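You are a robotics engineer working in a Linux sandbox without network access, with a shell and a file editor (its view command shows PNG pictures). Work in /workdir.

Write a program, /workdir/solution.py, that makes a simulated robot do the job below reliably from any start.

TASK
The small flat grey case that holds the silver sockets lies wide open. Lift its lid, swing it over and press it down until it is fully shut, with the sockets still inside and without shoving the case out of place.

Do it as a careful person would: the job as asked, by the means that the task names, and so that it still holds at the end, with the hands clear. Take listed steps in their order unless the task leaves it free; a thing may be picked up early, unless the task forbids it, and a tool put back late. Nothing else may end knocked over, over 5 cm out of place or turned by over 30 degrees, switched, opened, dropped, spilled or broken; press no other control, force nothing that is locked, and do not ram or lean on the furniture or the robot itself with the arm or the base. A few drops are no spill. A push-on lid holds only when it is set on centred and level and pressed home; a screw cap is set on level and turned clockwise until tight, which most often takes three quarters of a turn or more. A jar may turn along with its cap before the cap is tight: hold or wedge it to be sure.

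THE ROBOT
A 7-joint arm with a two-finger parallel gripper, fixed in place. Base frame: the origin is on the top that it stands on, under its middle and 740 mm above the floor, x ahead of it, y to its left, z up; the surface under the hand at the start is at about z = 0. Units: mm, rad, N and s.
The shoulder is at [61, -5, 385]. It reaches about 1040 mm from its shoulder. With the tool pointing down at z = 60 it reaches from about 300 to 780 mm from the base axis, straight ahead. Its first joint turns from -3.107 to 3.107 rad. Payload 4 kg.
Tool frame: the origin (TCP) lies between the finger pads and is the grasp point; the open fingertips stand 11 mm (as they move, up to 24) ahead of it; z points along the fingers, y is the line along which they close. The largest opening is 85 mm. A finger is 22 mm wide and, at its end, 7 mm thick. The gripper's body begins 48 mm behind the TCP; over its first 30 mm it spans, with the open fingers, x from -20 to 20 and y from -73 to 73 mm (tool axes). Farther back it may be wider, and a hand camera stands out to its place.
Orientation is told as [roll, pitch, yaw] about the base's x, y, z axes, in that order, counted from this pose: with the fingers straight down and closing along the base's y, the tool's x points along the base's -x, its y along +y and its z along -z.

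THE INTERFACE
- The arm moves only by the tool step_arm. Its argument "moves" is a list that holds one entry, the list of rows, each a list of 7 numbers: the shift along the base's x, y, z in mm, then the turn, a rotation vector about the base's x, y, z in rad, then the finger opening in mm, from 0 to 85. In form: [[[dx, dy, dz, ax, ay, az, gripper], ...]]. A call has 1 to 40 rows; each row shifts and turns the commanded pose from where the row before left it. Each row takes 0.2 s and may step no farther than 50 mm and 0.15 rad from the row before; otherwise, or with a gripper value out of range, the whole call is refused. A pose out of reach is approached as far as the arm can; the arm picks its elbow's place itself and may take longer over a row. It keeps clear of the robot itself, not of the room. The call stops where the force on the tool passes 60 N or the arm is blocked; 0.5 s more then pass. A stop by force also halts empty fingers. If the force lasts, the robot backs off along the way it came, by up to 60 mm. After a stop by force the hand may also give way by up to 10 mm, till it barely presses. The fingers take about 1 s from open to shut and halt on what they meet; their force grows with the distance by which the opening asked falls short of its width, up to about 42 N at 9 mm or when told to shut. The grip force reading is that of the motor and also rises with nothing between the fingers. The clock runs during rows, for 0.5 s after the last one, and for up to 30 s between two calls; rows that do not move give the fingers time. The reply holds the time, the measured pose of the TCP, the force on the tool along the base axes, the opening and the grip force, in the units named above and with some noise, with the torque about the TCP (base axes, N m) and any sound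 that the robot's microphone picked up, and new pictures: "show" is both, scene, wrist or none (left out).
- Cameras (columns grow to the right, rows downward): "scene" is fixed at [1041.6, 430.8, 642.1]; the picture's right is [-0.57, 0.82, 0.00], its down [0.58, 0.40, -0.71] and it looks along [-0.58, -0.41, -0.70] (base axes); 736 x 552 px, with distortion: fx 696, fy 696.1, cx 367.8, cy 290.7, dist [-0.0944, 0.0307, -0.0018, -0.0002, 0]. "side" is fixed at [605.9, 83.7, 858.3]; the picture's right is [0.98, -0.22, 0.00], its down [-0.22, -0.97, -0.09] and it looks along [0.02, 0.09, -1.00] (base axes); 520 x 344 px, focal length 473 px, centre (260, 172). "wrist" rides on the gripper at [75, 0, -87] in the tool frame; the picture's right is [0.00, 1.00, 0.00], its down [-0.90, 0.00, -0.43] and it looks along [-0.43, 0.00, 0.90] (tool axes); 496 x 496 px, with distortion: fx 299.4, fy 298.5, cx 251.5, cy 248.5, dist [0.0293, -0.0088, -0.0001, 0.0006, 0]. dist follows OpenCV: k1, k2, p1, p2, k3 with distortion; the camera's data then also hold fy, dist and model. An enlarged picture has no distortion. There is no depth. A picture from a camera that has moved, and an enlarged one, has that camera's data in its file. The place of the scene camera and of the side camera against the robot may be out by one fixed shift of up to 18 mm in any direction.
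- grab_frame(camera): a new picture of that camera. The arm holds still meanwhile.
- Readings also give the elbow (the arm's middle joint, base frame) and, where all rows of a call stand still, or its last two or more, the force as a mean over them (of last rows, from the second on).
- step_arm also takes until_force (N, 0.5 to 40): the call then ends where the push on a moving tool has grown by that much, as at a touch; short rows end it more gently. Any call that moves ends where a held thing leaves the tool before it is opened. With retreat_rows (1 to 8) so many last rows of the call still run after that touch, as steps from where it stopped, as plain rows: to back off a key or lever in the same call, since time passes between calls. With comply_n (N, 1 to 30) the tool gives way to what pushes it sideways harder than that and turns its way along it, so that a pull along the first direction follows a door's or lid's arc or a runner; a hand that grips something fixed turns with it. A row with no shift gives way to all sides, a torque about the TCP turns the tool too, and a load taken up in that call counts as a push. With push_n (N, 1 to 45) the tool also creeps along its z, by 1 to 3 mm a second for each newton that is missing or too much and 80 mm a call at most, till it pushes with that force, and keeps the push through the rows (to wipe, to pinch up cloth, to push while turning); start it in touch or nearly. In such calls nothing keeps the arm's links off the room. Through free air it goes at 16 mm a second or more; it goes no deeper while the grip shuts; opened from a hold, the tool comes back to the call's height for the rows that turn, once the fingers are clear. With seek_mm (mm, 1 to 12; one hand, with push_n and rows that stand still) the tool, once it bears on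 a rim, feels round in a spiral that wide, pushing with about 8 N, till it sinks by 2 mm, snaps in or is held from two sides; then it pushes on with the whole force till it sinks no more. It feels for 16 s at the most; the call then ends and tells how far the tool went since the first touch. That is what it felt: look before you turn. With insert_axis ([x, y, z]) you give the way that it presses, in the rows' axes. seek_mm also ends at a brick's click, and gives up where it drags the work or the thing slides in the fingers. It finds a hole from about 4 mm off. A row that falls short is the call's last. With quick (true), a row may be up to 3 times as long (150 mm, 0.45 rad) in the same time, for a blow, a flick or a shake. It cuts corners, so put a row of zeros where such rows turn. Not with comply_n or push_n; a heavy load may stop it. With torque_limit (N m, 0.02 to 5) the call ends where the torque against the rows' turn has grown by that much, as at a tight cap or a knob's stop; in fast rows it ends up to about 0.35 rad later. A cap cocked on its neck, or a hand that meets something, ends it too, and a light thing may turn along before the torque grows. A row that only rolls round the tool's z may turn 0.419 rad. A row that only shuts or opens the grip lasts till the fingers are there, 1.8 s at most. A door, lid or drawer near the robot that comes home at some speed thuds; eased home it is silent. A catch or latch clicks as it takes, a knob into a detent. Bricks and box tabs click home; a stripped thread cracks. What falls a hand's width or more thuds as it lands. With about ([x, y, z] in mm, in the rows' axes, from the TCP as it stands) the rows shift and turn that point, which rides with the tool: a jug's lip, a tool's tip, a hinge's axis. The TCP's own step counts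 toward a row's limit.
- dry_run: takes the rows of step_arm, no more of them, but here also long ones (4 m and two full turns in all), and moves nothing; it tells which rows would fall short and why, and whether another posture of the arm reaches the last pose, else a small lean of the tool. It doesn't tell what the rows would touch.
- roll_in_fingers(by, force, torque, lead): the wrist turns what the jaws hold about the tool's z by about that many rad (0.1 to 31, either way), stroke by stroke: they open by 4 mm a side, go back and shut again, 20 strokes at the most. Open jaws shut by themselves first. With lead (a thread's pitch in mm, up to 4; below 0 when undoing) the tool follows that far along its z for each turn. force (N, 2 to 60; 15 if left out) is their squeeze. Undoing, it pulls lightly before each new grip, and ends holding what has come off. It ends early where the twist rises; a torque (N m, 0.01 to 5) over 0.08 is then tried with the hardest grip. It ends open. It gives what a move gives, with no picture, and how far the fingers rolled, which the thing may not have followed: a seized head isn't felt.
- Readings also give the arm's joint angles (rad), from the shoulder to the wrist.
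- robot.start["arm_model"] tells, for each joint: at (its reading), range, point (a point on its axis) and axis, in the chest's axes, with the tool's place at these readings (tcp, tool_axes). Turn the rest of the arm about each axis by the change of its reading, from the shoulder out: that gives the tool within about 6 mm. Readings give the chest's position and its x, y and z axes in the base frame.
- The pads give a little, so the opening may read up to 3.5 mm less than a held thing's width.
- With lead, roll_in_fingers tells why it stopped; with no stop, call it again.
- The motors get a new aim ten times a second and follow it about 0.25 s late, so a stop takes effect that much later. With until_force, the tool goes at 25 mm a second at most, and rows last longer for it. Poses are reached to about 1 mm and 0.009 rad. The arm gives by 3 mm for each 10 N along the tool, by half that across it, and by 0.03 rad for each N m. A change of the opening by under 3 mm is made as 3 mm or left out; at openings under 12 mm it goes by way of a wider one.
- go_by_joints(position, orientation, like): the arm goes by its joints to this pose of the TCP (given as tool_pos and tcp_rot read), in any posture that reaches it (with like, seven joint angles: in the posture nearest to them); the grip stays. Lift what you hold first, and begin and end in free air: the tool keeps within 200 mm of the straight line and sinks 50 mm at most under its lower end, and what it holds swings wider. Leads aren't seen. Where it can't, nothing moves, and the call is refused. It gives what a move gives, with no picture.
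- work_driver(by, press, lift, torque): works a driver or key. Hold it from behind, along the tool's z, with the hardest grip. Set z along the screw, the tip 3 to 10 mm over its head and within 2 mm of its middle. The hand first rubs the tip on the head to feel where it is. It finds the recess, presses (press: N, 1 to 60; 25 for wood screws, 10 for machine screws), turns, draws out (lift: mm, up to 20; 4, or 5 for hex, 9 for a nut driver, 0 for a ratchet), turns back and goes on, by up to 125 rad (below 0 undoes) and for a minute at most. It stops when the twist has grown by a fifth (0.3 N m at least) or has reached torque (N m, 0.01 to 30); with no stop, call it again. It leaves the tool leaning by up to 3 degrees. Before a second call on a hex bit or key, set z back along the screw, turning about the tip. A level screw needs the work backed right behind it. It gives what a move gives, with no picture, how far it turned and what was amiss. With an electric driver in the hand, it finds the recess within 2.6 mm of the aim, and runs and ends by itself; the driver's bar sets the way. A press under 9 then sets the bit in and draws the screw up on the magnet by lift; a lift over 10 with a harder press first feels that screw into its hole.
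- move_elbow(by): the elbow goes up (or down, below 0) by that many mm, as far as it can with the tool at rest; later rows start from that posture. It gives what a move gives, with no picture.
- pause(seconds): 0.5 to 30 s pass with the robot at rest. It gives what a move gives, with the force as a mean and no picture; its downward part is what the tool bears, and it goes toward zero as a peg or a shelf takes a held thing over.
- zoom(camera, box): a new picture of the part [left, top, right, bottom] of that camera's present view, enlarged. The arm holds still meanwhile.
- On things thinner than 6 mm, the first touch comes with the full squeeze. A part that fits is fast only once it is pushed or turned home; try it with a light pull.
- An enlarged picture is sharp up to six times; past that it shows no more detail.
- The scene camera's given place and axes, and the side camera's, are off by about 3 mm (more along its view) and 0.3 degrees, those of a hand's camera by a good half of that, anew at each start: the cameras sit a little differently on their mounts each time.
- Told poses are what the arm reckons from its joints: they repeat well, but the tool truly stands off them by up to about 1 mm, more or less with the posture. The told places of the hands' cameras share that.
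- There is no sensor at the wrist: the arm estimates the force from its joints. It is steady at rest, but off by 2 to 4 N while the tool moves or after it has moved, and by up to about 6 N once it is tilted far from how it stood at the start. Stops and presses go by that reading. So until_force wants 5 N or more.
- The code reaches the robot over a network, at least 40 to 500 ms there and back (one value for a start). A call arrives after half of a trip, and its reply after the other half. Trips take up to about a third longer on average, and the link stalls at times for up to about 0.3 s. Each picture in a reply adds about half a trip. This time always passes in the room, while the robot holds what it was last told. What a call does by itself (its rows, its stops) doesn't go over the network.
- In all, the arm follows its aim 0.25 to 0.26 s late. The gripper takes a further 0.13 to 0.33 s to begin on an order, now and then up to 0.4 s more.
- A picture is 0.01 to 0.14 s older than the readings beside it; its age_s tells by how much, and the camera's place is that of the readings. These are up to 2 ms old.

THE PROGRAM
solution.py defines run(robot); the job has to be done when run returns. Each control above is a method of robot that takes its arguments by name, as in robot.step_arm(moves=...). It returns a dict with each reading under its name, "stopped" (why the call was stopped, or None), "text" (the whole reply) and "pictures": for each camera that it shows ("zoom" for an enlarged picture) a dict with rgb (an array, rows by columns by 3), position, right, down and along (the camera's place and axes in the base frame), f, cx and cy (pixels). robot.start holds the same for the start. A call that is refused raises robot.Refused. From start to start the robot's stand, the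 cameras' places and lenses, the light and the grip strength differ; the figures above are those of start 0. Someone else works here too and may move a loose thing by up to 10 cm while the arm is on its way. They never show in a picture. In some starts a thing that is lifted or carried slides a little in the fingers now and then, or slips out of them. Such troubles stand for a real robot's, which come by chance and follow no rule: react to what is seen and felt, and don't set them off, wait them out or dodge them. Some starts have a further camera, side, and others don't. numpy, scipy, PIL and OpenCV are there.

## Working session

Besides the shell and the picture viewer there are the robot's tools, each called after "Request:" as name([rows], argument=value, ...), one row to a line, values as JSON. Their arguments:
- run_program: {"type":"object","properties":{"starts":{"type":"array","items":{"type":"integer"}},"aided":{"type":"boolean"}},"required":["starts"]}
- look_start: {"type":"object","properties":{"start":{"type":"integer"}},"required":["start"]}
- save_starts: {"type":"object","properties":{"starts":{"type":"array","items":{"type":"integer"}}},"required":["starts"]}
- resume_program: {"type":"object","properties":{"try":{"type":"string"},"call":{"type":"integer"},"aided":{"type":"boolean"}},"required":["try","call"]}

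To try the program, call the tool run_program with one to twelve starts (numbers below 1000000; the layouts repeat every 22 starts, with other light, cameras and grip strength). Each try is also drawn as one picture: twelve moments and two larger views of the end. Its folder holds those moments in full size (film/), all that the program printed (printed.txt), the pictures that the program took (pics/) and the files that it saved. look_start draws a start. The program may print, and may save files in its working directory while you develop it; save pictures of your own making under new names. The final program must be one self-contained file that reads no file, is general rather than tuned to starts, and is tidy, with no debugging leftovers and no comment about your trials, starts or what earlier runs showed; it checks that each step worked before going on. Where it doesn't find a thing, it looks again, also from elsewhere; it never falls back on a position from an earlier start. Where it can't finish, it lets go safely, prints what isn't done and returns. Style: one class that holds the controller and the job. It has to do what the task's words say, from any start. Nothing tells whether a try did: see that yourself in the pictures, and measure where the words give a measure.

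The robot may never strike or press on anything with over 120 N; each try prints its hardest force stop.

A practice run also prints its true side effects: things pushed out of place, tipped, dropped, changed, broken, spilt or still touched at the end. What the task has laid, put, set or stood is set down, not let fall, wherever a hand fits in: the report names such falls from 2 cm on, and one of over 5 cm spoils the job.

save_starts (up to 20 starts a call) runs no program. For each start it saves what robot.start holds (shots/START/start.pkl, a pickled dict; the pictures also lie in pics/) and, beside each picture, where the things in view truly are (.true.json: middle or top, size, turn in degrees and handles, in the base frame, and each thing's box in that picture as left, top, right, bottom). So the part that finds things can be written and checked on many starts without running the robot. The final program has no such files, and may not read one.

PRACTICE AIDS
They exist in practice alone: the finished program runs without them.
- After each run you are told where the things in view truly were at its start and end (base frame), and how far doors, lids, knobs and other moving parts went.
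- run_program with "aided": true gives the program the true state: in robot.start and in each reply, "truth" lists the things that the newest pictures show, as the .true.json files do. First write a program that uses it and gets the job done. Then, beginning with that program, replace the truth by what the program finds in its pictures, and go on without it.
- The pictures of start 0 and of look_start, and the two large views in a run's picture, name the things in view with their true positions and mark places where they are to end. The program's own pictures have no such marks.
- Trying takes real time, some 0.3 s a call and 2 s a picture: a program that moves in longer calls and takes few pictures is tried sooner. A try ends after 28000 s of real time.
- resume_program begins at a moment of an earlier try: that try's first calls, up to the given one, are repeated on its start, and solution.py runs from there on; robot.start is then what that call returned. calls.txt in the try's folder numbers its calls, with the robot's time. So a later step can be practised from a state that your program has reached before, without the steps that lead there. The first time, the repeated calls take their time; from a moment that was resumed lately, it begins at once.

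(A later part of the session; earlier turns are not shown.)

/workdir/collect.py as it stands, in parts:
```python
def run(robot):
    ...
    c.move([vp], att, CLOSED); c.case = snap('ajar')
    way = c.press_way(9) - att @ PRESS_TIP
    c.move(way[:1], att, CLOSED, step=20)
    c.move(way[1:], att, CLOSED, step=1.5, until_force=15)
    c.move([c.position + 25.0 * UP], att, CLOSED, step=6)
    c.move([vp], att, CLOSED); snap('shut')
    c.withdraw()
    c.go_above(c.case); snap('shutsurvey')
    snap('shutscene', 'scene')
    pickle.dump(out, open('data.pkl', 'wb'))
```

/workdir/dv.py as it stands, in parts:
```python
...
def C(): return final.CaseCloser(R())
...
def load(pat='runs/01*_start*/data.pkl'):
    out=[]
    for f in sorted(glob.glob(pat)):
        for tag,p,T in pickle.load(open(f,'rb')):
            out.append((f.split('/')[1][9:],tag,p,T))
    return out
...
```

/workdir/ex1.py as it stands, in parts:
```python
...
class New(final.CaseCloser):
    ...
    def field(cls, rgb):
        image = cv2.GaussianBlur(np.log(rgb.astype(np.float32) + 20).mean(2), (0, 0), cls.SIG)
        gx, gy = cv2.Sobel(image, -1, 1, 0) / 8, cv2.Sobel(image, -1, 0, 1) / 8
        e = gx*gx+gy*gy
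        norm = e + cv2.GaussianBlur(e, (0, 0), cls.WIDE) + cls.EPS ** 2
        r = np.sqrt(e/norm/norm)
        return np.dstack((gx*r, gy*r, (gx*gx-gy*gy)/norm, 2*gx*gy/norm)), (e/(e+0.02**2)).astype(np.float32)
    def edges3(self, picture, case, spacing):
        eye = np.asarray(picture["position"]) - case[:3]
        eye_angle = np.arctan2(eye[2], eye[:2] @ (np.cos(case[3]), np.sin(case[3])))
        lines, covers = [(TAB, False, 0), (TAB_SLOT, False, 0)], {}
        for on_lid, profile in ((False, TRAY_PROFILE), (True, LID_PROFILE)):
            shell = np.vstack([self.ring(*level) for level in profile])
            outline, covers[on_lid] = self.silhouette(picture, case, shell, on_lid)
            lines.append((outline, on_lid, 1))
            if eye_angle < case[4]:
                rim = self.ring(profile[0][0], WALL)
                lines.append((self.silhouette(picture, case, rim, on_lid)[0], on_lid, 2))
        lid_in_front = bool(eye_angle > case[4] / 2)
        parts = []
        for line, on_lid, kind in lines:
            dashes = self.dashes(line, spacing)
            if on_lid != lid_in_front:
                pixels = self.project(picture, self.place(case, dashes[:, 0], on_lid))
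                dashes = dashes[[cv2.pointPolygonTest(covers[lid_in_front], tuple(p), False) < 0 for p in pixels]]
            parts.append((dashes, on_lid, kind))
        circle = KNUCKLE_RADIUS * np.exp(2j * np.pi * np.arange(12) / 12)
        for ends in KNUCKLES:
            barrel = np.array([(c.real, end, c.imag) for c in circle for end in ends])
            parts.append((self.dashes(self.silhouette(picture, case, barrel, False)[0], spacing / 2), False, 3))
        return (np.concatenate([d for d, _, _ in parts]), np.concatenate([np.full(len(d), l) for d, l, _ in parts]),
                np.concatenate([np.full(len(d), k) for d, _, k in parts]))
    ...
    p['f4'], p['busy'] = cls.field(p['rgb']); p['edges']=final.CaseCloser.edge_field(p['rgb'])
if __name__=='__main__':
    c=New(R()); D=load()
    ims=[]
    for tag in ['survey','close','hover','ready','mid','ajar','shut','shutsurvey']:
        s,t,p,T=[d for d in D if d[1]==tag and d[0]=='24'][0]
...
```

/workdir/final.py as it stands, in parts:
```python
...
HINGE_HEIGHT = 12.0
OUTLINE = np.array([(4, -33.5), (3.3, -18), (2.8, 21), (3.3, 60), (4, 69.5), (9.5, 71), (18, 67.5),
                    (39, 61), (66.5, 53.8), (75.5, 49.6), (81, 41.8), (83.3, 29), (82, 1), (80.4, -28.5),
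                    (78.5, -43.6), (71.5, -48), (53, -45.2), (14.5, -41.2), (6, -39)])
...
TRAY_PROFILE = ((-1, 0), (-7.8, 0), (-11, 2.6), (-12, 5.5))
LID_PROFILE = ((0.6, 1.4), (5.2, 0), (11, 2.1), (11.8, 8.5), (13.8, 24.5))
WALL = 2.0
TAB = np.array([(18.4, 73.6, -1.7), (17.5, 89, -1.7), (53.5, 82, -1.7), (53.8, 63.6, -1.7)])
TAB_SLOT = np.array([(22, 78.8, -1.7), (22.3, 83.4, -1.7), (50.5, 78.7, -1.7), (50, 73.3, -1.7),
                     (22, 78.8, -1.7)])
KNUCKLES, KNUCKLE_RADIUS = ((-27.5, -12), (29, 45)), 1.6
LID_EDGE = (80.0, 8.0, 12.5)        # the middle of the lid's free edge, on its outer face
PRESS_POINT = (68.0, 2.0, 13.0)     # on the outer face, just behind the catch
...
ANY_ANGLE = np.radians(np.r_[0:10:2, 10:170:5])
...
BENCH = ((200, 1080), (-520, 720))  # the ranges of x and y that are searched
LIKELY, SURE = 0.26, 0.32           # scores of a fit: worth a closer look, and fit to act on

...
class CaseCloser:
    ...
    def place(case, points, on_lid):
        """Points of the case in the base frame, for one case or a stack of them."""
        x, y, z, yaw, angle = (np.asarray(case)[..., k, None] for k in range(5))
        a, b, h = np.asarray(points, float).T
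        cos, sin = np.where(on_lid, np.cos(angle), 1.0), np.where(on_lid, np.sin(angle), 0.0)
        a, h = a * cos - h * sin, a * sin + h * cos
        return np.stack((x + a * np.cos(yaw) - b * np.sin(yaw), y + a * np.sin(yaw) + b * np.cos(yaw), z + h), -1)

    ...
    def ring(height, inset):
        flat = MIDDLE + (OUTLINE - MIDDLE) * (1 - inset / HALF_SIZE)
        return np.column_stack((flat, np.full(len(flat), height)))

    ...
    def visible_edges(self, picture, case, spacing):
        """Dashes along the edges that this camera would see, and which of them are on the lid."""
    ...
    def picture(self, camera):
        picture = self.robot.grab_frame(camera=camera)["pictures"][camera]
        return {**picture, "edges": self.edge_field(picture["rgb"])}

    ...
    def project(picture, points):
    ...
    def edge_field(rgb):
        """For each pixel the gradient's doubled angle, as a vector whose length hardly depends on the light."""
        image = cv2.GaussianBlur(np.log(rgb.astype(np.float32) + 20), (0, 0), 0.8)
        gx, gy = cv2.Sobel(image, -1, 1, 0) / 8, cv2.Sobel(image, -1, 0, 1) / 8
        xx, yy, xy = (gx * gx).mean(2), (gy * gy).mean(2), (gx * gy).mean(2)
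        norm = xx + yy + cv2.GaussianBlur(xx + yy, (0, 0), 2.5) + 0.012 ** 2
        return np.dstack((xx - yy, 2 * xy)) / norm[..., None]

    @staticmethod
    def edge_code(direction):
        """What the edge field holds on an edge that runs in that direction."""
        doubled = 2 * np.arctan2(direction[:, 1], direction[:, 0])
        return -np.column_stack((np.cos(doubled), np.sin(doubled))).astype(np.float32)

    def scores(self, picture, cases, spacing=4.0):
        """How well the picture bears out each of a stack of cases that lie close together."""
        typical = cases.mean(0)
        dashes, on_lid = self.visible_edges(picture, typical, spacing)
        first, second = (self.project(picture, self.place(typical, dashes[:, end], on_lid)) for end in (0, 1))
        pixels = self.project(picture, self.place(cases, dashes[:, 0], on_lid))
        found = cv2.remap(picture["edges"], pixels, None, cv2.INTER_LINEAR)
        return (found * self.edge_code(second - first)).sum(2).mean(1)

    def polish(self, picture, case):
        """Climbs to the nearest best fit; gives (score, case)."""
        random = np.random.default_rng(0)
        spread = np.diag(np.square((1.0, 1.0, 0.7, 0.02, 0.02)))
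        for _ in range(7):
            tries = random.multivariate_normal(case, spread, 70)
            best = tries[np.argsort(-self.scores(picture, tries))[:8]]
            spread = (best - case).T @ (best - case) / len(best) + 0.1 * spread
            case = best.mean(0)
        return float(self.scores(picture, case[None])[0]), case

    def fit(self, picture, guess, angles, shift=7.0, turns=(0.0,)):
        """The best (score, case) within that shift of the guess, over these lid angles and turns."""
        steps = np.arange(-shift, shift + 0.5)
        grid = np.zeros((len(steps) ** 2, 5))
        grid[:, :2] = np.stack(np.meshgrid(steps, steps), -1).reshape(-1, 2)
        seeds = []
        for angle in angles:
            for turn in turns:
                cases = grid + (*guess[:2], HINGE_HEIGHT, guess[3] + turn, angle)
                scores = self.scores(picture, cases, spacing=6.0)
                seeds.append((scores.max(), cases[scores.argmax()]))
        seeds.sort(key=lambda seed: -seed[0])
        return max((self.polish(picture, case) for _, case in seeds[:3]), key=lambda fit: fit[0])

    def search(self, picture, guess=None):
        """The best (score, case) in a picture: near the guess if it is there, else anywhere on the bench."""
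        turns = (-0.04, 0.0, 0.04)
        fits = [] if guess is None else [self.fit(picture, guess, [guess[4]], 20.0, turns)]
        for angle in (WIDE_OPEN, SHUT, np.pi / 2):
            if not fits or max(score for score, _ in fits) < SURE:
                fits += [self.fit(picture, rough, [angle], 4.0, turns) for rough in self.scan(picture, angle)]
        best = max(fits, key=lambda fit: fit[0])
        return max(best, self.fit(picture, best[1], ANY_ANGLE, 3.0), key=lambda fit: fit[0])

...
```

View /workdir/o/a.png

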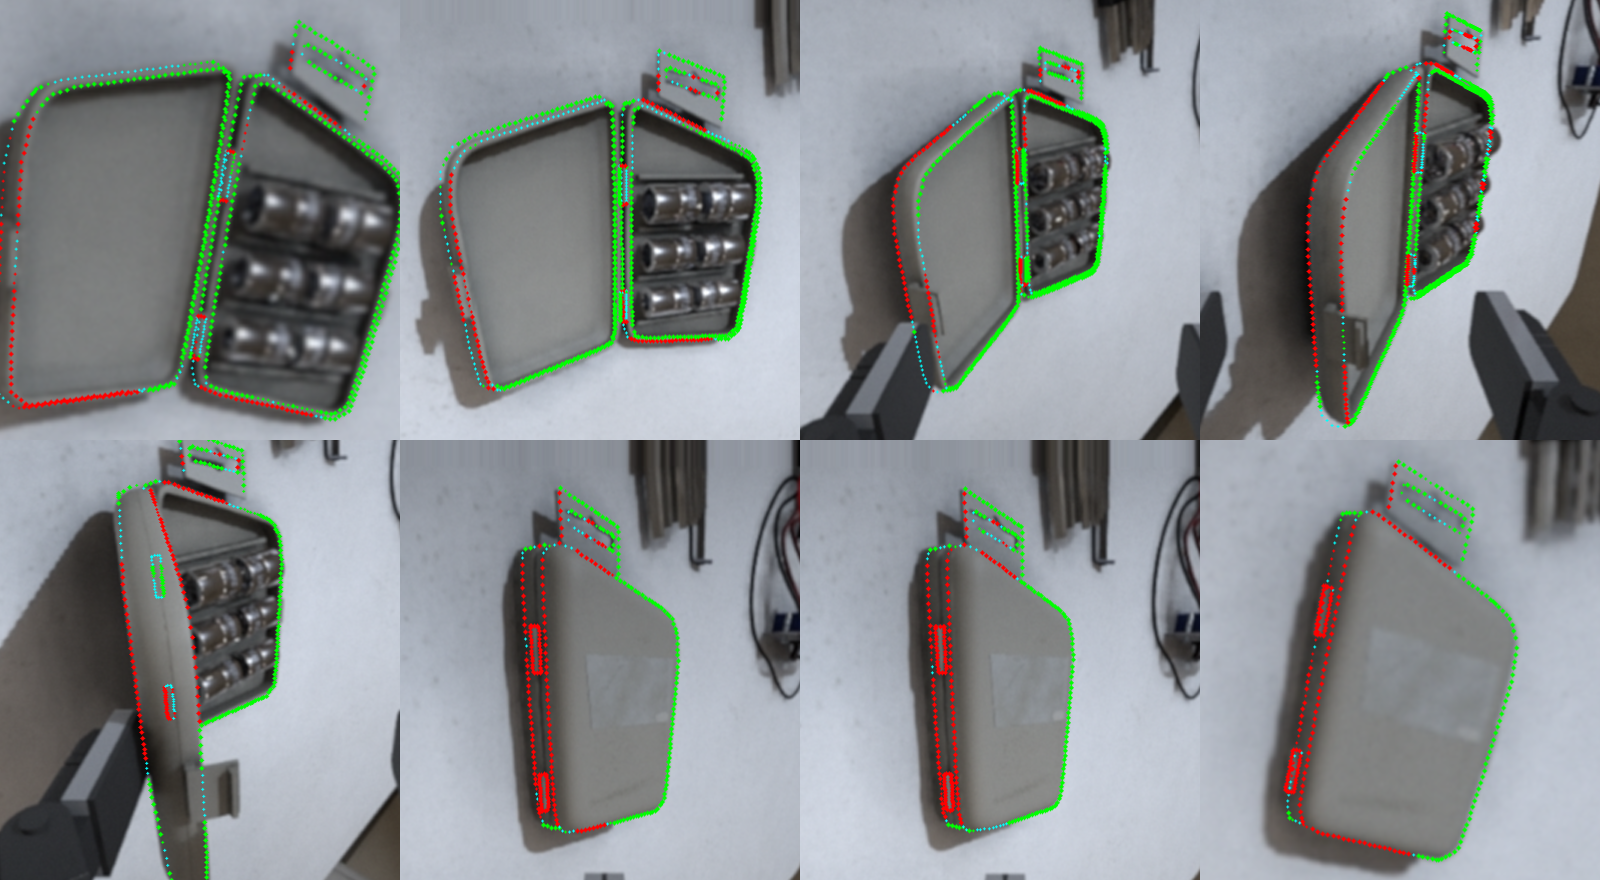

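```bash
cd /workdir && cat > ref.py <<'EOF'
from dv import *
from scipy.optimize import minimize
c=C(); D=[d for d in load() if d[1]!='shutscene']
def corrected(p,v):
    A=np.array([p['right'],p['down'],p['along']]).T
    B=A@Rotation.from_rotvec(v[3:]/300).as_matrix()
    return {**p,'position':np.array(p['position'])+A@v[:3],'right':B[:,0],'down':B[:,1],'along':B[:,2]}
if __name__=='__main__':
  out={}
  for s in sorted({d[0] for d in D}):
    P=[]
    for _,t,p,T in [d for d in D if d[0]==s]:
        p['edges']=c.edge_field(p['rgb'])
        dashes,on=c.visible_edges(p,T,4.0)
        a,b=(c.place(T,dashes[:,e],on) for e in (0,1))
        P.append((p,a,c.edge_code(c.project(p,b)-c.project(p,a))))
    def f(v):
        return np.array([(cv2.remap(p['edges'],c.project(corrected(p,v),a)[None],None,cv2.INTER_LINEAR)[0]*code).sum(1).mean() for p,a,code in P])
    rnd=np.random.default_rng(0); m=np.zeros(6); S=np.diag(np.square([2,2,3,1,1,1.]))
    for it in range(12):
        X=rnd.multivariate_normal(m,S,120); y=np.array([f(x).mean()-0.0005*(x[3:]**2).sum() for x in X]); B=X[np.argsort(-y)[:14]]
        S=(B-m).T@(B-m)/len(B)+0.1*S; m=B.mean(0)
    out[s]=m; print(s,np.round(m,1),np.round(f(m),2))
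  pickle.dump(out,open('ref.pkl','wb'))
EOF
time python3 ref.py
```

```text
17 [ 1.7 -0.1 -7.7 -1.3  0.6 -0.8] [0.38 0.31 0.4  0.41 0.38 0.33 0.43 0.36 0.39]
19 [-1.3 -0.5 -1.2  0.2  1.4 -0.3] [0.35 0.4  0.42 0.42 0.4  0.33 0.42 0.39 0.38]
22 [-2.2  1.4 -3.2 -0.9 -0.2 -0.9] [0.38 0.38 0.41 0.42 0.4  0.31 0.41 0.44 0.41]
23 [-0.7 -2.2 -1.7 -0.   1.4 -0.3] [0.37 0.36 0.41 0.42 0.4  0.32 0.41 0.36 0.39]
24 [ 0.3  1.2 -3.5  0.  -0.4 -0.1] [0.37 0.32 0.43 0.42 0.4  0.33 0.43 0.38 0.4 ]
25 [-0.5  1.6 -1.5 -0.6  0.9  0.1] [0.37 0.38 0.43 0.42 0.39 0.32 0.4  0.4  0.4 ]
26 [-1.4  0.4 -1.8 -0.2 -0.2 -1.2] [0.38 0.39 0.42 0.42 0.41 0.33 0.41 0.41 0.39]
27 [-2.2  0.3 -3.9 -0.8  0.8 -2.1] [0.37 0.4  0.41 0.42 0.39 0.33 0.43 0.38 0.38]
28 [-1.3 -4.2 -5.8 -2.4  2.2 -1.4] [0.33 0.27 0.4  0.39 0.39 0.31 0.44 0.43 0.3 ]
29 [ 0.4 -0.6 -1.3 -0.4  1.1 -0.6] [0.38 0.39 0.42 0.41 0.4  0.33 0.41 0.31 0.41]
30 [ 0.1 -1.9 -1.7 -1.1  0.4 -1.2] [0.39 0.4  0.41 0.41 0.39 0.29 0.4  0.41 0.39]
31 [-2.4 -2.8 -0.8 -1.3  0.8 -0. ] [0.39 0.38 0.42 0.42 0.39 0.32 0.41 0.39 0.41]
real	0m13.909s
user	0m13.645s
sys	0m0.287s
```

```bash
cd /workdir && cat > bench.py <<'EOF'
from dv import *
import final, sys
from final import *
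REF=pickle.load(open('ref.pkl','rb'))
def mk(kind,sig=0.8,wide=2.5,eps=0.012):
    def f(rgb):
        image = cv2.GaussianBlur(np.log(rgb.astype(np.float32) + 20), (0, 0), sig)
        gx, gy = cv2.Sobel(image, -1, 1, 0) / 8, cv2.Sobel(image, -1, 0, 1) / 8
        xx, yy, xy = (gx * gx).mean(2), (gy * gy).mean(2), (gx * gy).mean(2)
        e=xx+yy; v=np.dstack((xx - yy, 2 * xy)); B=lambda a:cv2.GaussianBlur(a,(0,0),wide)
        if kind=='old': return v/(e+B(e)+eps**2)[...,None]
        if kind=='ratio': return v/(B(e)+eps**2)[...,None]/2
        if kind=='mag':
            m=np.sqrt(e)+1e-6; return v/(m*(B(m)+eps))[...,None]/2
        if kind=='hp':
            w=v/(e+B(e)+eps**2)[...,None]; return 2*(w-0.7*B(w))
        if kind=='hpmag':
            m=np.sqrt(e)+1e-6; w=v/(m*(B(m)+eps))[...,None]; return w-0.7*B(w)
        if kind=='abs': return v/(e+eps**2)[...,None]
    return f
def landscape(c,p,T,s):
    A=np.array([p['right'],p['down'],p['along']]).T
    v=REF[s]; ray=T[:3]-p['position']; ray/=np.linalg.norm(ray)
    T0=T.copy(); T0[:3]-=A@v[:3]+np.cross(A@v[3:]/300,T[:3]-p['position'])
    sc,ref=c.polish(p,T0)
    steps=np.arange(-12,12.5); g=np.zeros((len(steps)**2,5)); g[:,:2]=np.stack(np.meshgrid(steps,steps),-1).reshape(-1,2)
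    best=(0,None)
    cands=[]
    for da in (-8,-4,0,4):
        cases=g+(*T[:2],12,T[3],T[4]+np.radians(da)); y=c.scores(p,cases,6.0)
        d=cases[:,:3]-ref[:3]; far=np.linalg.norm(d-np.outer(d@ray,ray),axis=1)>3.5
        y[~far]=-1; cands.append((y.max(),cases[y.argmax()]))
    cands.sort(key=lambda x:-x[0])
    for _,k in cands[:3]:
        y,k=c.polish(p,k); d=k[:3]-ref[:3]
        if np.linalg.norm(d-(d@ray)*ray)>3 or abs(k[4]-ref[4])>0.06: best=max(best,(y,k),key=lambda x:x[0])
    best=max(best,cands[0],key=lambda x:x[0])
    return sc,best[0],ref-T0
def bench(c,field,name,tags=('survey','close','hover85','hover','ready','ajar','shut')):
    line=name.ljust(16)
    for tag in tags:
        r=[]
        for s,t,p,T in D:
            if t==tag:
                p['edges']=field(p['rgb']); r.append(landscape(c,p,T,s))
        q=np.array([a[1]/a[0] for a in r]); line+=' %s %.2f[%.2f] %.2f/%.2f |'%(tag[:6],np.mean([a[0] for a in r]),np.min([a[0] for a in r]),q.mean(),q.max())
    print(line,flush=True)
D=load()
if __name__=='__main__':
    c=C()
    for a in eval(sys.argv[1]): bench(c,mk(*a),' '.join(map(str,a)))
EOF
export OMP_NUM_THREADS=1 OPENBLAS_NUM_THREADS=1; time (python3 bench.py "[('old',),('ratio',),('mag',),('abs',0.8,2.5,0.04)]" > o/1.txt & python3 bench.py "[('hp',),('hpmag',),('ratio',0.8,5),('hp',0.8,4)]" > o/2.txt; wait); cat o/1.txt o/2.txt
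```

```text
old              survey 0.39[0.36] 0.98/1.05 | close 0.43[0.37] 0.87/0.96 | hover8 0.43[0.42] 0.83/0.94 | hover 0.43[0.42] 0.83/0.92 | ready 0.42[0.41] 0.76/0.82 | ajar 0.44[0.43] 0.86/0.90 | shut 0.45[0.43] 0.84/0.87 |
ratio            survey 0.54[0.47] 1.00/1.09 | close 0.58[0.47] 0.86/0.98 | hover8 0.58[0.57] 0.79/0.87 | hover 0.58[0.56] 0.84/0.92 | ready 0.59[0.54] 0.78/0.84 | ajar 0.65[0.63] 0.90/0.98 | shut 0.66[0.63] 0.84/0.91 |
mag              survey 0.45[0.40] 0.98/1.03 | close 0.49[0.42] 0.89/0.94 | hover8 0.48[0.45] 0.81/0.94 | hover 0.48[0.46] 0.81/0.95 | ready 0.48[0.44] 0.77/0.89 | ajar 0.49[0.46] 0.83/0.91 | shut 0.50[0.47] 0.82/0.86 |
abs 0.8 2.5 0.04 survey 0.63[0.56] 0.98/1.03 | close 0.69[0.64] 0.90/0.97 | hover8 0.67[0.63] 0.84/0.95 | hover 0.68[0.66] 0.79/0.91 | ready 0.64[0.61] 0.77/0.82 | ajar 0.57[0.55] 0.84/0.92 | shut 0.58[0.57] 0.82/0.87 |
hp               survey 0.39[0.33] 0.97/1.08 | close 0.43[0.26] 0.84/1.30 | hover8 0.46[0.44] 0.78/0.92 | hover 0.46[0.44] 0.73/0.89 | ready 0.47[0.43] 0.71/0.84 | ajar 0.52[0.51] 0.77/0.85 | shut 0.53[0.51] 0.76/0.82 |
hpmag            survey 0.46[0.37] 0.95/1.02 | close 0.49[0.36] 0.81/1.01 | hover8 0.51[0.47] 0.76/0.91 | hover 0.50[0.46] 0.73/0.77 | ready 0.52[0.45] 0.72/0.78 | ajar 0.59[0.53] 0.76/0.87 | shut 0.60[0.54] 0.75/0.81 |
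ratio 0.8 5      survey 0.70[0.61] 1.06/1.14 | close 0.75[0.61] 0.84/0.97 | hover8 0.75[0.73] 0.80/0.92 | hover 0.76[0.73] 0.80/0.88 | ready 0.80[0.72] 0.81/0.88 | ajar 0.95[0.89] 0.87/0.97 | shut 0.98[0.90] 0.84/0.92 |
hp 0.8 4         survey 0.47[0.40] 0.97/1.07 | close 0.49[0.38] 0.82/1.03 | hover8 0.56[0.54] 0.73/0.86 | hover 0.55[0.54] 0.73/0.90 | ready 0.56[0.52] 0.66/0.75 | ajar 0.58[0.56] 0.82/0.90 | shut 0.60[0.58] 0.79/0.83 |
real	0m54.287s
user	1m46.008s
sys	0m0.731s
```

```bash
cd /workdir && cat > refine.py <<'EOF'
from bench import *
import bench, final
from ref import corrected
c=C(); field=mk('hp',0.8,4)
D=[d for d in load() if d[1] in ('survey','close','hover85','hover','ready','mid','ajar','shut','shutsurvey')]
for s,t,p,T in D: p['edges']=field(p['rgb'])
cams={s:v.copy() for s,v in REF.items()}
poses=[T.copy() for s,t,p,T in D]
def params():
    return np.r_[final.OUTLINE.ravel(),np.ravel(final.TRAY_PROFILE),np.ravel(final.LID_PROFILE),final.WALL,final.TAB[:,:2].ravel(),final.TAB_SLOT[:4,:2].ravel(),final.TAB[0,2],np.ravel(final.KNUCKLES),final.KNUCKLE_RADIUS]
def setp(v):
    k=38; final.OUTLINE=v[:k].reshape(-1,2); final.TRAY_PROFILE=v[k:k+8].reshape(-1,2); k+=8; final.LID_PROFILE=v[k:k+10].reshape(-1,2); k+=10
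    final.WALL=v[k]; k+=1; h=v[k+16]
    final.TAB=np.c_[v[k:k+8].reshape(-1,2),np.full(4,h)]; sl=v[k+8:k+16].reshape(-1,2); final.TAB_SLOT=np.c_[np.vstack([sl,sl[:1]]),np.full(5,h)]; k+=17
    final.KNUCKLES=v[k:k+4].reshape(2,2); final.KNUCKLE_RADIUS=v[k+4]
def total(idx):
    return np.mean([c.scores(P[i],poses[i][None],3.0)[0] for i in idx])
def recam():
    for s in cams:
        idx=[i for i,d in enumerate(D) if d[0]==s and d[1] in('survey','close','hover85','hover','ready')]
        Q=[]
        for i in idx:
            p=D[i][2]; T=poses[i]; pc=corrected(p,cams[s]); dashes,on=c.visible_edges(pc,T,4.0); a,b=(c.place(T,dashes[:,e],on) for e in (0,1))
            Q.append((p,a,c.edge_code(c.project(pc,b)-c.project(pc,a))))
        f=lambda v:np.mean([(cv2.remap(p['edges'],c.project(corrected(p,v),a)[None],None,cv2.INTER_LINEAR)[0]*code).sum(1).mean() for p,a,code in Q])
        rnd=np.random.default_rng(0); m=cams[s]; S=np.diag(np.square([1,1,2,.7,.7,.7]))
        for it in range(9):
            X=rnd.multivariate_normal(m,S,100); y=np.array([f(x)-0.001*(x[3:]**2).sum() for x in X]); B=X[np.argsort(-y)[:12]]
            S=(B-m).T@(B-m)/len(B)+0.1*S; m=B.mean(0)
        cams[s]=m
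v=params(); v0=v.copy()
fixed={42+2,} # bottom height
for rnd_ in range(3):
    recam()
    mean=np.mean(list(cams.values()),0); print('mean cam',np.round(mean,2))
    for s in cams: cams[s]=cams[s]-mean*(0.6 if rnd_<2 else 0)
    P=[corrected(p,cams[s]) for s,t,p,T in D]
    for i,d in enumerate(D):
        if d[1] in ('mid','ajar','shut','shutsurvey'):
            rnd=np.random.default_rng(1); m=d[3].copy(); S=np.diag(np.square([.6,.6,1e-3,.01,.02 if d[1]=='mid' else 1e-4]))
            for it in range(5):
                X=rnd.multivariate_normal(m,S,60); B=X[np.argsort(-c.scores(P[i],X))[:8]]; S=(B-m).T@(B-m)/8+.1*S; m=B.mean(0)
            poses[i]=m
    idx=list(range(rnd_%2,len(D),2))
    best=total(idx); print('start',best,flush=True)
    for step in (0.8,0.4) if rnd_<2 else (0.4,):
        for k in range(len(v)):
            if k in fixed: continue
            for sg in (1,-1):
                w=v.copy(); w[k]+=sg*step; setp(w); y=total(idx)
                if y>best+3e-4: v,best=w,y; break
            setp(v)
        print(step,best,flush=True)
pickle.dump((v,cams),open('refine.pkl','wb'))
np.set_printoptions(precision=1,suppress=True,linewidth=150)
print(np.round(v-v0,1))
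for n in 'OUTLINE TRAY_PROFILE LID_PROFILE WALL TAB TAB_SLOT KNUCKLES KNUCKLE_RADIUS'.split(): print(n,np.round(getattr(final,n),1).tolist())
for s in cams: print(s,cams[s])
EOF
export OMP_NUM_THREADS=1 OPENBLAS_NUM_THREADS=1; time python3 refine.py
```

```text
mean cam [-0.25 -0.31 -3.04 -0.68  0.04  0.32]
start 0.49046406
0.8 0.5225823
0.4 0.54083854
mean cam [ 0.06 -0.49 -2.07 -0.66 -0.31  0.24]
start 0.5364892
0.8 0.54772145
0.4 0.5622611
mean cam [-0.07 -0.67 -1.69 -0.79 -0.15  0.35]
start 0.58163786
0.4 0.58651817
[ 0.  -0.8  0.4  0.   0.4  0.   0.   0.  -0.4  0.  -1.2 -0.4 -1.6 -0.4 -1.6  0.  -2.   0.  -0.8  0.  -0.8  0.4  0.   0.8 -0.4  0.   0.   0.  -1.2
  0.   0.8  0.4  0.   0.   0.   0.4  0.   0.4  0.4  2.4 -2.   0.4  0.   0.   0.   0.   0.   0.  -1.6  0.   0.  -0.4  2.  -1.6  0.8 -0.8  0.   0.
 -0.4 -0.8  0.   0.   0.   0.8  0.  -0.8  0.   0.   0.   0.   0.   0.   0.   0.   0.4 -0.8  0.  -0.4 -0.4]
OUTLINE [[4.0, -34.3], [3.7, -18.0], [3.2, 21.0], [3.3, 60.0], [3.6, 69.5], [8.3, 70.6], [16.4, 67.1], [37.4, 61.0], [64.5, 53.8], [74.7, 49.6], [80.2, 42.2], [83.3, 29.8], [81.6, 1.0], [80.4, -28.5], [77.3, -43.6], [72.3, -47.6], [53.0, -45.2], [14.5, -40.8], [6.0, -38.6]]
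TRAY_PROFILE [[-0.6, 2.4], [-9.8, 0.4], [-11.0, 2.6], [-12.0, 5.5]]
LID_PROFILE [[0.6, 1.4], [3.6, 0.0], [11.0, 1.7], [13.8, 6.9], [14.6, 23.7]]
WALL 2.0
TAB [[18.4, 73.2, -1.7], [16.7, 89.0, -1.7], [53.5, 82.0, -1.7], [54.6, 63.6, -1.7]]
TAB_SLOT [[21.2, 78.8, -1.7], [22.3, 83.4, -1.7], [50.5, 78.7, -1.7], [50.0, 73.3, -1.7], [21.2, 78.8, -1.7]]
KNUCKLES [[-27.1, -12.8], [29.0, 44.6]]
KNUCKLE_RADIUS 1.2
17 [ 2.9 -0.4 -6.5 -1.6 -0.5  0.1]
19 [-0.6 -0.9 -0.4 -0.4  0.5  1. ]
22 [-1.6  2.  -2.2 -0.3 -1.  -0.3]
23 [-0.5 -2.  -0.8 -0.1  0.9  1.3]
24 [ 1.2  1.2 -3.2 -0.3 -1.7  0.9]
25 [ 0.3  1.3 -0.4 -1.  -0.   1.2]
26 [-0.9  0.2 -0.7 -0.4 -0.8 -0.3]
27 [-1.4  0.2 -2.8 -0.8 -0.1 -0.7]
28 [-0.7 -4.4 -4.1 -2.4  1.3  0.4]
29 [ 1.  -0.5 -0.  -0.2  0.3  0.2]
30 [ 1.  -1.8  0.1 -0.8 -0.5 -0.5]
31 [-1.7 -2.8  0.7 -1.2  0.   0.8]
real	1m25.127s
user	1m23.488s
sys	0m0.364s
```

```bash
cd /workdir && cp final.py final_v1.py && python3 - <<'EOF'
s = open('final.py').read()
def rep(a, b):
    global s
    assert s.count(a) == 1, a
    s = s.replace(a, b)
a=s.index('OUTLINE = np.array'); b=s.index('LID_EDGE = ')
s=s[:a]+'''OUTLINE = np.array([(4, -34.3), (3.7, -18), (3.2, 21), (3.3, 60), (3.6, 69.5), (8.3, 70.6), (16.4, 67.1),
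                    (37.4, 61), (64.5, 53.8), (74.7, 49.6), (80.2, 42.2), (83.3, 29.8), (81.6, 1), (80.4, -28.5),
                    (77.3, -43.6), (72.3, -47.6), (53, -45.2), (14.5, -40.8), (6, -38.6)])
MIDDLE, HALF_SIZE = np.array((41.0, 8.0)), np.array((40.0, 54.0))
TRAY_PROFILE = ((-0.6, 2.4), (-9.8, 0.4), (-11, 2.6), (-12, 5.5))
LID_PROFILE = ((0.6, 1.4), (3.6, 0), (11, 1.7), (13.8, 6.9), (14.6, 23.7))
WALL = 2.0
TAB = np.array([(18.4, 73.2, -1.7), (16.7, 89, -1.7), (53.5, 82, -1.7), (54.6, 63.6, -1.7)])
TAB_SLOT = np.array([(21.2, 78.8, -1.7), (22.3, 83.4, -1.7), (50.5, 78.7, -1.7), (50, 73.3, -1.7),
                     (21.2, 78.8, -1.7)])
KNUCKLES, KNUCKLE_RADIUS = ((-27.1, -12.8), (29, 44.6)), 1.2
'''+s[b:]
open('final.py','w').write(s)
EOF
python3 -c "
import pickle; v,c=pickle.load(open('refine.pkl','rb')); pickle.dump(c,open('ref.pkl','wb'))"
export OMP_NUM_THREADS=1 OPENBLAS_NUM_THREADS=1; (python3 refine.py > o/1.txt & python3 bench.py "[('old',),('hp',0.8,4),('hpmag',0.8,4),('hp',0.6,3),('hp',1.0,4),('hp',0.8,4,0.02)]" > o/2.txt; wait); cat o/1.txt o/2.txt
```

```text
mean cam [-0.05 -0.69 -1.73 -0.79 -0.18  0.28]
start 0.57170916
0.8 0.57664955
0.4 0.5784101
mean cam [-0.02 -0.56 -1.51 -0.7  -0.2   0.22]
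start 0.5697818
0.8 0.57011634
0.4 0.5705203
mean cam [-0.02 -0.55 -1.49 -0.7  -0.2   0.2 ]
start 0.5881162
0.4 0.58889323
[ 0.4  0.   0.   0.   0.   0.   0.   0.   0.   0.  -0.8  0.  -0.8  0.  -0.4  0.  -0.8  0.   0.   0.   0.  -0.8  0.   0.   0.   0.   0.   0.   0.
  0.   0.   0.   0.   0.   0.   0.  -0.4  0.   0.   0.   0.   0.   0.   0.   0.   0.   0.   0.   0.   0.   0.   0.   0.   0.   0.   0.8  0.   0.
  0.   0.  -0.4  0.4  0.  -0.8  0.   0.   0.   0.   0.   0.   0.   0.   0.   0.   0.   0.   0.   0.   0. ]
OUTLINE [[4.4, -34.3], [3.7, -18.0], [3.2, 21.0], [3.3, 60.0], [3.6, 69.5], [7.5, 70.6], [15.6, 67.1], [37.0, 61.0], [63.7, 53.8], [74.7, 49.6], [80.2, 41.4], [83.3, 29.8], [81.6, 1.0], [80.4, -28.5], [77.3, -43.6], [72.3, -47.6], [53.0, -45.2], [14.5, -40.8], [5.6, -38.6]]
TRAY_PROFILE [[-0.6, 2.4], [-9.8, 0.4], [-11.0, 2.6], [-12.0, 5.5]]
LID_PROFILE [[0.6, 1.4], [3.6, 0.0], [11.0, 1.7], [13.8, 6.9], [14.6, 24.5]]
WALL 2.0
TAB [[18.4, 73.2, -1.7], [16.7, 88.6, -1.7], [53.9, 82.0, -1.7], [53.8, 63.6, -1.7]]
TAB_SLOT [[21.2, 78.8, -1.7], [22.3, 83.4, -1.7], [50.5, 78.7, -1.7], [50.0, 73.3, -1.7], [21.2, 78.8, -1.7]]
KNUCKLES [[-27.1, -12.8], [29.0, 44.6]]
KNUCKLE_RADIUS 1.2
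17 [ 3.1 -0.4 -6.3 -1.6 -0.7 -0.1]
19 [-0.6 -0.7 -0.3 -0.2  0.5  0.8]
22 [-1.4  2.  -2.1 -0.3 -1.3 -0.2]
23 [-0.4 -1.9 -0.6  0.   0.8  1. ]
24 [ 1.2  1.4 -2.9 -0.1 -1.6  0.6]
25 [ 0.4  1.4 -0.3 -0.9 -0.1  1. ]
26 [-0.9  0.4 -0.5 -0.2 -0.7 -0.4]
27 [-1.3  0.2 -2.5 -0.8 -0.2 -0.7]
28 [-0.7 -4.3 -3.6 -2.3  1.3  0. ]
29 [ 1.1 -0.4  0.2 -0.1  0.1  0.2]
30 [ 1.  -1.6  0.1 -0.7 -0.5 -0.5]
31 [-1.7 -2.7  0.8 -1.2 -0.1  0.7]
old              survey 0.44[0.41] 0.94/1.01 | close 0.47[0.43] 0.81/0.93 | hover8 0.45[0.44] 0.77/0.94 | hover 0.45[0.45] 0.78/0.86 | ready 0.44[0.43] 0.74/0.78 | ajar 0.47[0.46] 0.82/0.85 | shut 0.46[0.45] 0.83/0.87 |
hp 0.8 4         survey 0.55[0.49] 0.92/1.02 | close 0.59[0.54] 0.74/0.81 | hover8 0.60[0.59] 0.71/0.92 | hover 0.60[0.59] 0.71/0.91 | ready 0.60[0.58] 0.66/0.73 | ajar 0.63[0.61] 0.74/0.77 | shut 0.62[0.60] 0.76/0.81 |
hpmag 0.8 4      survey 0.71[0.59] 0.89/1.01 | close 0.75[0.65] 0.72/0.79 | hover8 0.73[0.69] 0.67/0.83 | hover 0.74[0.68] 0.71/0.90 | ready 0.77[0.68] 0.68/0.72 | ajar 0.83[0.71] 0.72/0.75 | shut 0.83[0.71] 0.73/0.79 |
hp 0.6 3         survey 0.53[0.47] 0.90/1.00 | close 0.53[0.38] 0.75/1.04 | hover8 0.55[0.53] 0.68/0.83 | hover 0.55[0.53] 0.69/0.76 | ready 0.55[0.52] 0.65/0.72 | ajar 0.60[0.58] 0.72/0.77 | shut 0.58[0.56] 0.75/0.80 |
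hp 1.0 4         survey 0.53[0.47] 0.94/1.04 | close 0.57[0.51] 0.76/0.87 | hover8 0.59[0.58] 0.70/0.90 | hover 0.59[0.58] 0.69/0.85 | ready 0.59[0.57] 0.68/0.72 | ajar 0.61[0.59] 0.74/0.78 | shut 0.61[0.59] 0.75/0.81 |
hp 0.8 4 0.02    survey 0.55[0.49] 0.92/1.03 | close 0.58[0.53] 0.73/0.81 | hover8 0.60[0.59] 0.68/0.91 | hover 0.60[0.58] 0.71/0.90 | ready 0.60[0.57] 0.66/0.73 | ajar 0.61[0.59] 0.73/0.77 | shut 0.61[0.58] 0.75/0.81 |
```

```bash
cd /workdir && python3 - <<'EOF'
s = open('final.py').read()
def rep(a, b):
    global s
    assert s.count(a) == 1, a
    s = s.replace(a, b)
rep("(3.6, 69.5), (8.3, 70.6), (16.4, 67.1),", "(3.6, 69.5), (7.5, 70.6), (15.6, 67.1),")
rep("(37.4, 61), (64.5, 53.8), (74.7, 49.6), (80.2, 42.2),", "(37, 61), (63.7, 53.8), (74.7, 49.6), (80.2, 41.4),")
rep("(14.6, 23.7))", "(14.6, 24.5))")
rep("WALL = 2.0\n", "WALL = 2.0\nPLAIN_FACE = ((12, 16), (12, 24), (12, 32))     # rings on the lid along which there are no edges\n")
rep('''        """For each pixel the gradient's doubled angle, as a vector whose length hardly depends on the light."""''',
    '''        """For each pixel the gradient's doubled angle, as a vector that is long on crisp edges in any light."""''')
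rep('''        norm = xx + yy + cv2.GaussianBlur(xx + yy, (0, 0), 2.5) + 0.012 ** 2
        return np.dstack((xx - yy, 2 * xy)) / norm[..., None]
''','''        norm = xx + yy + cv2.GaussianBlur(xx + yy, (0, 0), 4.0) + 0.015 ** 2
        field = np.dstack((xx - yy, 2 * xy)) / norm[..., None]
        return 2.0 * field - 1.4 * cv2.GaussianBlur(field, (0, 0), 4.0)
''')
a=s.index('    def scores(self'); b=s.index('    def search(self')
s=s[:a]+'''    def scores(self, picture, cases, spacing=4.0):
        """How well the picture bears out each of a stack of cases that lie close together.

        Edges along the model's dashes count for a case, edges on its lid's plain face against it.
        """
        def edges_at(points, on_lid):
            pixels = self.project(picture, self.place(cases, points, on_lid))
            return cv2.remap(picture["edges"], pixels, None, cv2.INTER_LINEAR)

        typical = cases.mean(0)
        dashes, on_lid = self.visible_edges(picture, typical, spacing)
        first, second = (self.project(picture, self.place(typical, dashes[:, end], on_lid)) for end in (0, 1))
        support = (edges_at(dashes[:, 0], on_lid) * self.edge_code(second - first)).sum(2).mean(1)
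        face = np.vstack([self.ring(*level) for level in PLAIN_FACE])
        return support - 0.5 * np.linalg.norm(edges_at(face, True), axis=2).mean(1)

    def polish(self, picture, case):
        """Climbs to the nearest best fit; gives (score, case)."""
        random = np.random.default_rng(0)
        sight = self.sight(picture, case)
        spread = np.diag(np.square((0.8, 0.8, 0.8, 0.02, 0.02))) + np.outer(2.5 * sight, 2.5 * sight)
        for _ in range(8):
            tries = random.multivariate_normal(case, spread, 80)
            best = tries[np.argsort(-self.scores(picture, tries))[:10]]
            spread = (best - case).T @ (best - case) / len(best) + 0.1 * spread
            case = best.mean(0)
        return float(self.scores(picture, case[None])[0]), case

    def fit(self, picture, guess, angles, shift=10.0, turns=(0.0,)):
        """The best (score, case) within that shift of the guess, over these lid angles and turns."""
        steps = np.arange(-shift, shift + 0.5)
        shifts = np.array([(x, y, 0, 0, 0) for x in steps for y in steps])
        grid = np.vstack([shifts + depth * self.sight(picture, guess) for depth in DEPTH_ERRORS])
        seeds = []
        for angle in angles:
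            for turn in turns:
                cases = grid + (*guess[:2], HINGE_HEIGHT, guess[3] + turn, angle)
                scores = self.scores(picture, cases, spacing=6.0)
                seeds.append((scores.max(), cases[scores.argmax()]))
        seeds.sort(key=lambda seed: -seed[0])
        return max((self.polish(picture, case) for _, case in seeds[:3]), key=lambda fit: fit[0])

    @staticmethod
    def sight(picture, case):
        """The change of a case that takes it 1 mm farther from the camera."""
        ray = case[:3] - picture["position"]
        return np.r_[ray / np.linalg.norm(ray), 0.0, 0.0]

'''+s[b:]
rep("LIKELY, SURE = 0.26, 0.32 ", "DEPTH_ERRORS = (-4.0, 1.0, 6.0)     # how far a camera may stand from its told place, along its view\nLIKELY, SURE = 0.30, 0.42 ")
open('final.py','w').write(s)
EOF
cat > ev.py <<'EOF'
from dv import *
import sys,time
c=C(); D=load(); tags=sys.argv[1].split(',')
rnd=np.random.default_rng(0)
np.set_printoptions(precision=1,suppress=True,linewidth=150)
for tag in tags:
    E=[];S=[];t0=time.time()
    for s,t,p,T in D:
        if t!=tag: continue
        p['edges']=c.edge_field(p['rgb'])
        g=T+(*rnd.uniform(-6,6,2),0,rnd.normal(0,0.02),0)
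        if 'survey' in tag: sc,k=c.search(p,g)
        else: sc,k=c.fit(p,g,ANY_ANGLE)
        e=k-T; e[3:]=np.degrees(e[3:]); E.append(e); S.append(sc)
    E=np.array(E); print(tag,'%.1fs'%((time.time()-t0)/len(E)),'score %.2f [%.2f]'%(np.mean(S),min(S)),'mean',E.mean(0),'sd',E.std(0),'max',abs(E).max(0))
    if tag in('hover','close','ready'): print(E[:,:3].T)
EOF
export OMP_NUM_THREADS=1 OPENBLAS_NUM_THREADS=1; (python3 ev.py survey,close,hover85,hover > o/1.txt & python3 ev.py ready,mid,ajar,shut,shutsurvey > o/2.txt; wait); cat o/1.txt o/2.txt
```

```text
survey 0.8s score 0.50 [0.45] mean [-0.  -1.1 -0.7 -0.1 -3.9] sd [2.6 2.9 3.  0.3 3.6] max [5.4 7.8 6.2 0.8 7. ]
close 0.9s score 0.53 [0.46] mean [-0.  -0.3 -1.1 -0.1 -1.5] sd [1.6 1.2 2.6 0.4 3.2] max [3.1 2.1 6.7 1.  7.9]
[[-0.1 -3.1  3.1 -1.   0.1 -0.4  1.1  2.5 -0.8 -1.3 -1.   0.4]
 [-1.4 -0.4  1.5 -2.1  0.5  1.8  0.3 -0.2 -1.8 -0.2 -0.8 -1. ]
 [-6.7  2.2 -0.6 -0.6 -3.2 -1.5  1.1 -1.5 -4.3 -0.5  0.5  2.4]]
hover85 0.8s score 0.53 [0.40] mean [-0.  -0.2  0.4 -0.3 -1. ] sd [2.6 1.5 1.3 0.4 0.5] max [7.1 4.  2.6 0.8 1.7]
hover 0.9s score 0.53 [0.51] mean [ 0.4 -0.5 -0.2 -0.2 -1.4] sd [1.6 1.6 1.8 0.2 0.2] max [2.5 4.2 4.9 0.8 1.8]
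[[ 2.5 -0.6  2.5 -1.7  1.   0.1  0.5  2.5  1.5 -1.6 -1.7 -0.5]
 [-1.7 -0.7  1.4 -1.7  0.   2.2  0.8 -0.1 -4.2 -0.  -0.7 -1. ]
 [-4.9  0.4  0.9  0.7 -1.  -0.3  1.2  0.1 -2.  -0.5  0.5  2.3]]
ready 0.8s score 0.47 [0.44] mean [-0.2 -0.6 -0.2  0.3 -0.6] sd [1.6 1.6 1.8 0.3 0.2] max [3.  4.2 5.4 0.8 0.9]
[[ 1.7 -1.2  1.4 -1.8 -1.2 -0.4 -0.3  2.2  1.6 -3.  -1.3 -0.6]
 [-2.  -0.6  1.2 -1.8  0.3  2.   0.3 -0.7 -4.2  0.2 -0.8 -1.3]
 [-5.4  0.6  0.9  0.7 -0.4 -0.6  1.3 -0.2 -1.3  0.1 -0.2  2.2]]
mid 0.9s score 0.54 [0.49] mean [ 0.8 -1.1 -0.1 -0.5 -0.3] sd [1.7 1.3 1.8 0.2 0.2] max [3.5 3.8 5.1 1.1 0.8]
ajar 0.9s score 0.50 [0.43] mean [ 1.1 -0.8 -0.3 -0.3 -0. ] sd [1.8 1.5 2.  0.3 0.6] max [3.9 4.2 5.4 1.  1.7]
shut 1.0s score 0.49 [0.44] mean [ 0.9 -1.3 -0.1 -0.3  0.1] sd [2.7 1.4 1.8 0.3 0.6] max [4.4 3.7 4.2 1.2 1.3]
shutsurvey 3.1s score 0.42 [0.37] mean [ 2.1 -0.3 -3.6 -0.2  0.6] sd [2.8 1.4 3.9 0.6 4.6] max [ 5.6  2.6 13.6  1.5 15.5]
```

```bash
cd /workdir && python3 - <<'EOF'
s = open('final.py').read()
def rep(a, b):
    global s
    assert s.count(a) == 1, a
    s = s.replace(a, b)
a=s.index('    def scores(self'); b=s.index('    @staticmethod\n    def sight(')
s=s[:a]+'''    def edges_at(self, picture, cases, points, on_lid):
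        pixels = self.project(picture, self.place(cases, points, on_lid))
        return cv2.remap(picture["edges"], pixels, None, cv2.INTER_LINEAR)

    def support(self, picture, cases, spacing=4.0):
        """How well the picture's edges follow the model's, for each of a stack of cases that lie close together."""
        typical = cases.mean(0)
        dashes, on_lid = self.visible_edges(picture, typical, spacing)
        first, second = (self.project(picture, self.place(typical, dashes[:, end], on_lid)) for end in (0, 1))
        return (self.edges_at(picture, cases, dashes[:, 0], on_lid) * self.edge_code(second - first)).sum(2).mean(1)

    def scored(self, picture, case):
        """Gives (score, case): the support, less the edges that show where the lid's plain face would be."""
        face = np.vstack([self.ring(*level) for level in PLAIN_FACE])
        clutter = np.linalg.norm(self.edges_at(picture, case[None], face, True), axis=2).mean()
        return float(self.support(picture, case[None])[0] - 0.5 * clutter), case

    def polish(self, picture, case):
        """Climbs to the nearest best fit; gives (score, case)."""
        random = np.random.default_rng(0)
        sight = self.sight(picture, case)
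        spread = np.diag(np.square((0.8, 0.8, 0.8, 0.02, 0.02))) + np.outer(2.5 * sight, 2.5 * sight)
        for _ in range(10):
            tries = random.multivariate_normal(case, spread, 100)
            best = tries[np.argsort(-self.support(picture, tries))[:12]]
            spread = (best - case).T @ (best - case) / len(best) + 0.15 * spread
            case = best.mean(0)
        return self.scored(picture, case)

    def fit(self, picture, guess, angles, shift=10.0, turns=(-0.03, 0.0, 0.03)):
        """The best (score, case) within that shift of the guess, over these lid angles and turns."""
        steps = np.arange(-shift, shift + 0.5)
        shifts = np.array([(x, y, 0, 0, 0) for x in steps for y in steps])
        grid = np.vstack([shifts + depth * self.sight(picture, guess) for depth in DEPTH_ERRORS])
        seeds = []
        for angle in angles:
            for turn in turns:
                cases = grid + (*guess[:2], HINGE_HEIGHT, guess[3] + turn, angle)
                seeds.append(self.scored(picture, cases[self.support(picture, cases, 6.0).argmax()]))
        seeds.sort(key=lambda seed: -seed[0])
        return max((self.polish(picture, case) for _, case in seeds[:4]), key=lambda fit: fit[0])

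'''+s[b:]
open('final.py','w').write(s)
EOF
sed -i "s/if tag in('hover','close','ready'): print(E\[:,:3\].T)/if tag in('ajar','shut'): print(E[:,[0,4]].T, np.round(S,2).tolist())/" ev.py
export OMP_NUM_THREADS=1 OPENBLAS_NUM_THREADS=1; (python3 ev.py survey,close,hover85,hover > o/1.txt & python3 ev.py ready,mid,ajar,shut,shutsurvey > o/2.txt; wait); cat o/1.txt o/2.txt
```

```text
survey 1.5s score 0.51 [0.47] mean [ 1.  -0.1 -1.7 -0.  -4.4] sd [1.3 1.4 2.2 0.3 3.6] max [3.  2.7 6.3 0.8 6.9]
close 2.3s score 0.54 [0.51] mean [ 0.2 -0.3 -1.2 -0.1 -1.5] sd [1.3 1.2 2.4 0.2 3.7] max [3.  2.3 6.8 0.9 8. ]
hover85 2.1s score 0.54 [0.50] mean [ 0.7 -0.4 -0.2 -0.3 -1. ] sd [1.6 1.5 1.8 0.2 0.5] max [3.2 3.9 4.7 0.8 1.9]
hover 2.2s score 0.53 [0.51] mean [ 0.4 -0.5 -0.3 -0.2 -1.3] sd [1.5 1.6 1.8 0.2 0.2] max [2.6 4.3 5.  0.8 1.7]
ready 1.9s score 0.46 [0.44] mean [ 0.2 -0.6 -0.4  0.2 -0.6] sd [1.4 1.5 1.8 0.3 0.1] max [2.3 4.2 5.6 0.6 0.8]
mid 2.3s score 0.54 [0.49] mean [ 0.7 -1.1 -0.1 -0.5 -0.3] sd [1.8 1.3 1.8 0.3 0.3] max [3.5 4.  5.  1.1 0.9]
ajar 2.2s score 0.51 [0.48] mean [ 1.5 -0.8 -0.4 -0.4 -0.1] sd [1.6 1.5 2.  0.2 0.1] max [3.9 4.1 5.5 1.  0.3]
[[ 3.9  0.3  3.6 -0.4  1.3  1.2  1.9  3.7  2.9 -0.5 -0.4 -0.1]
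 [-0.2 -0.3  0.1 -0.1 -0.1  0.   0.1 -0.1 -0.2 -0.  -0.1 -0.3]] [0.5, 0.51, 0.53, 0.51, 0.52, 0.53, 0.51, 0.48, 0.52, 0.51, 0.51, 0.5]
shut 2.1s score 0.50 [0.48] mean [ 1.7 -1.3 -0.3 -0.4 -0.1] sd [1.6 1.4 1.7 0.3 0.2] max [4.  4.  4.4 1.  0.5]
[[ 3.5  0.9  3.4  0.4  2.8  1.8  2.2  4.   2.2 -0.3  0.  -0.9]
 [-0.3 -0.3  0.1 -0.1  0.2  0.1  0.2 -0.1 -0.5  0.1  0.  -0.3]] [0.49, 0.5, 0.53, 0.49, 0.52, 0.52, 0.52, 0.48, 0.52, 0.5, 0.48, 0.5]
shutsurvey 3.5s score 0.42 [0.37] mean [ 2.8 -0.3 -2.8 -0.   9.9] sd [ 3.6  1.6  4.3  1.  32.8] max [  8.9   3.2  12.2   2.9 117.3]
```

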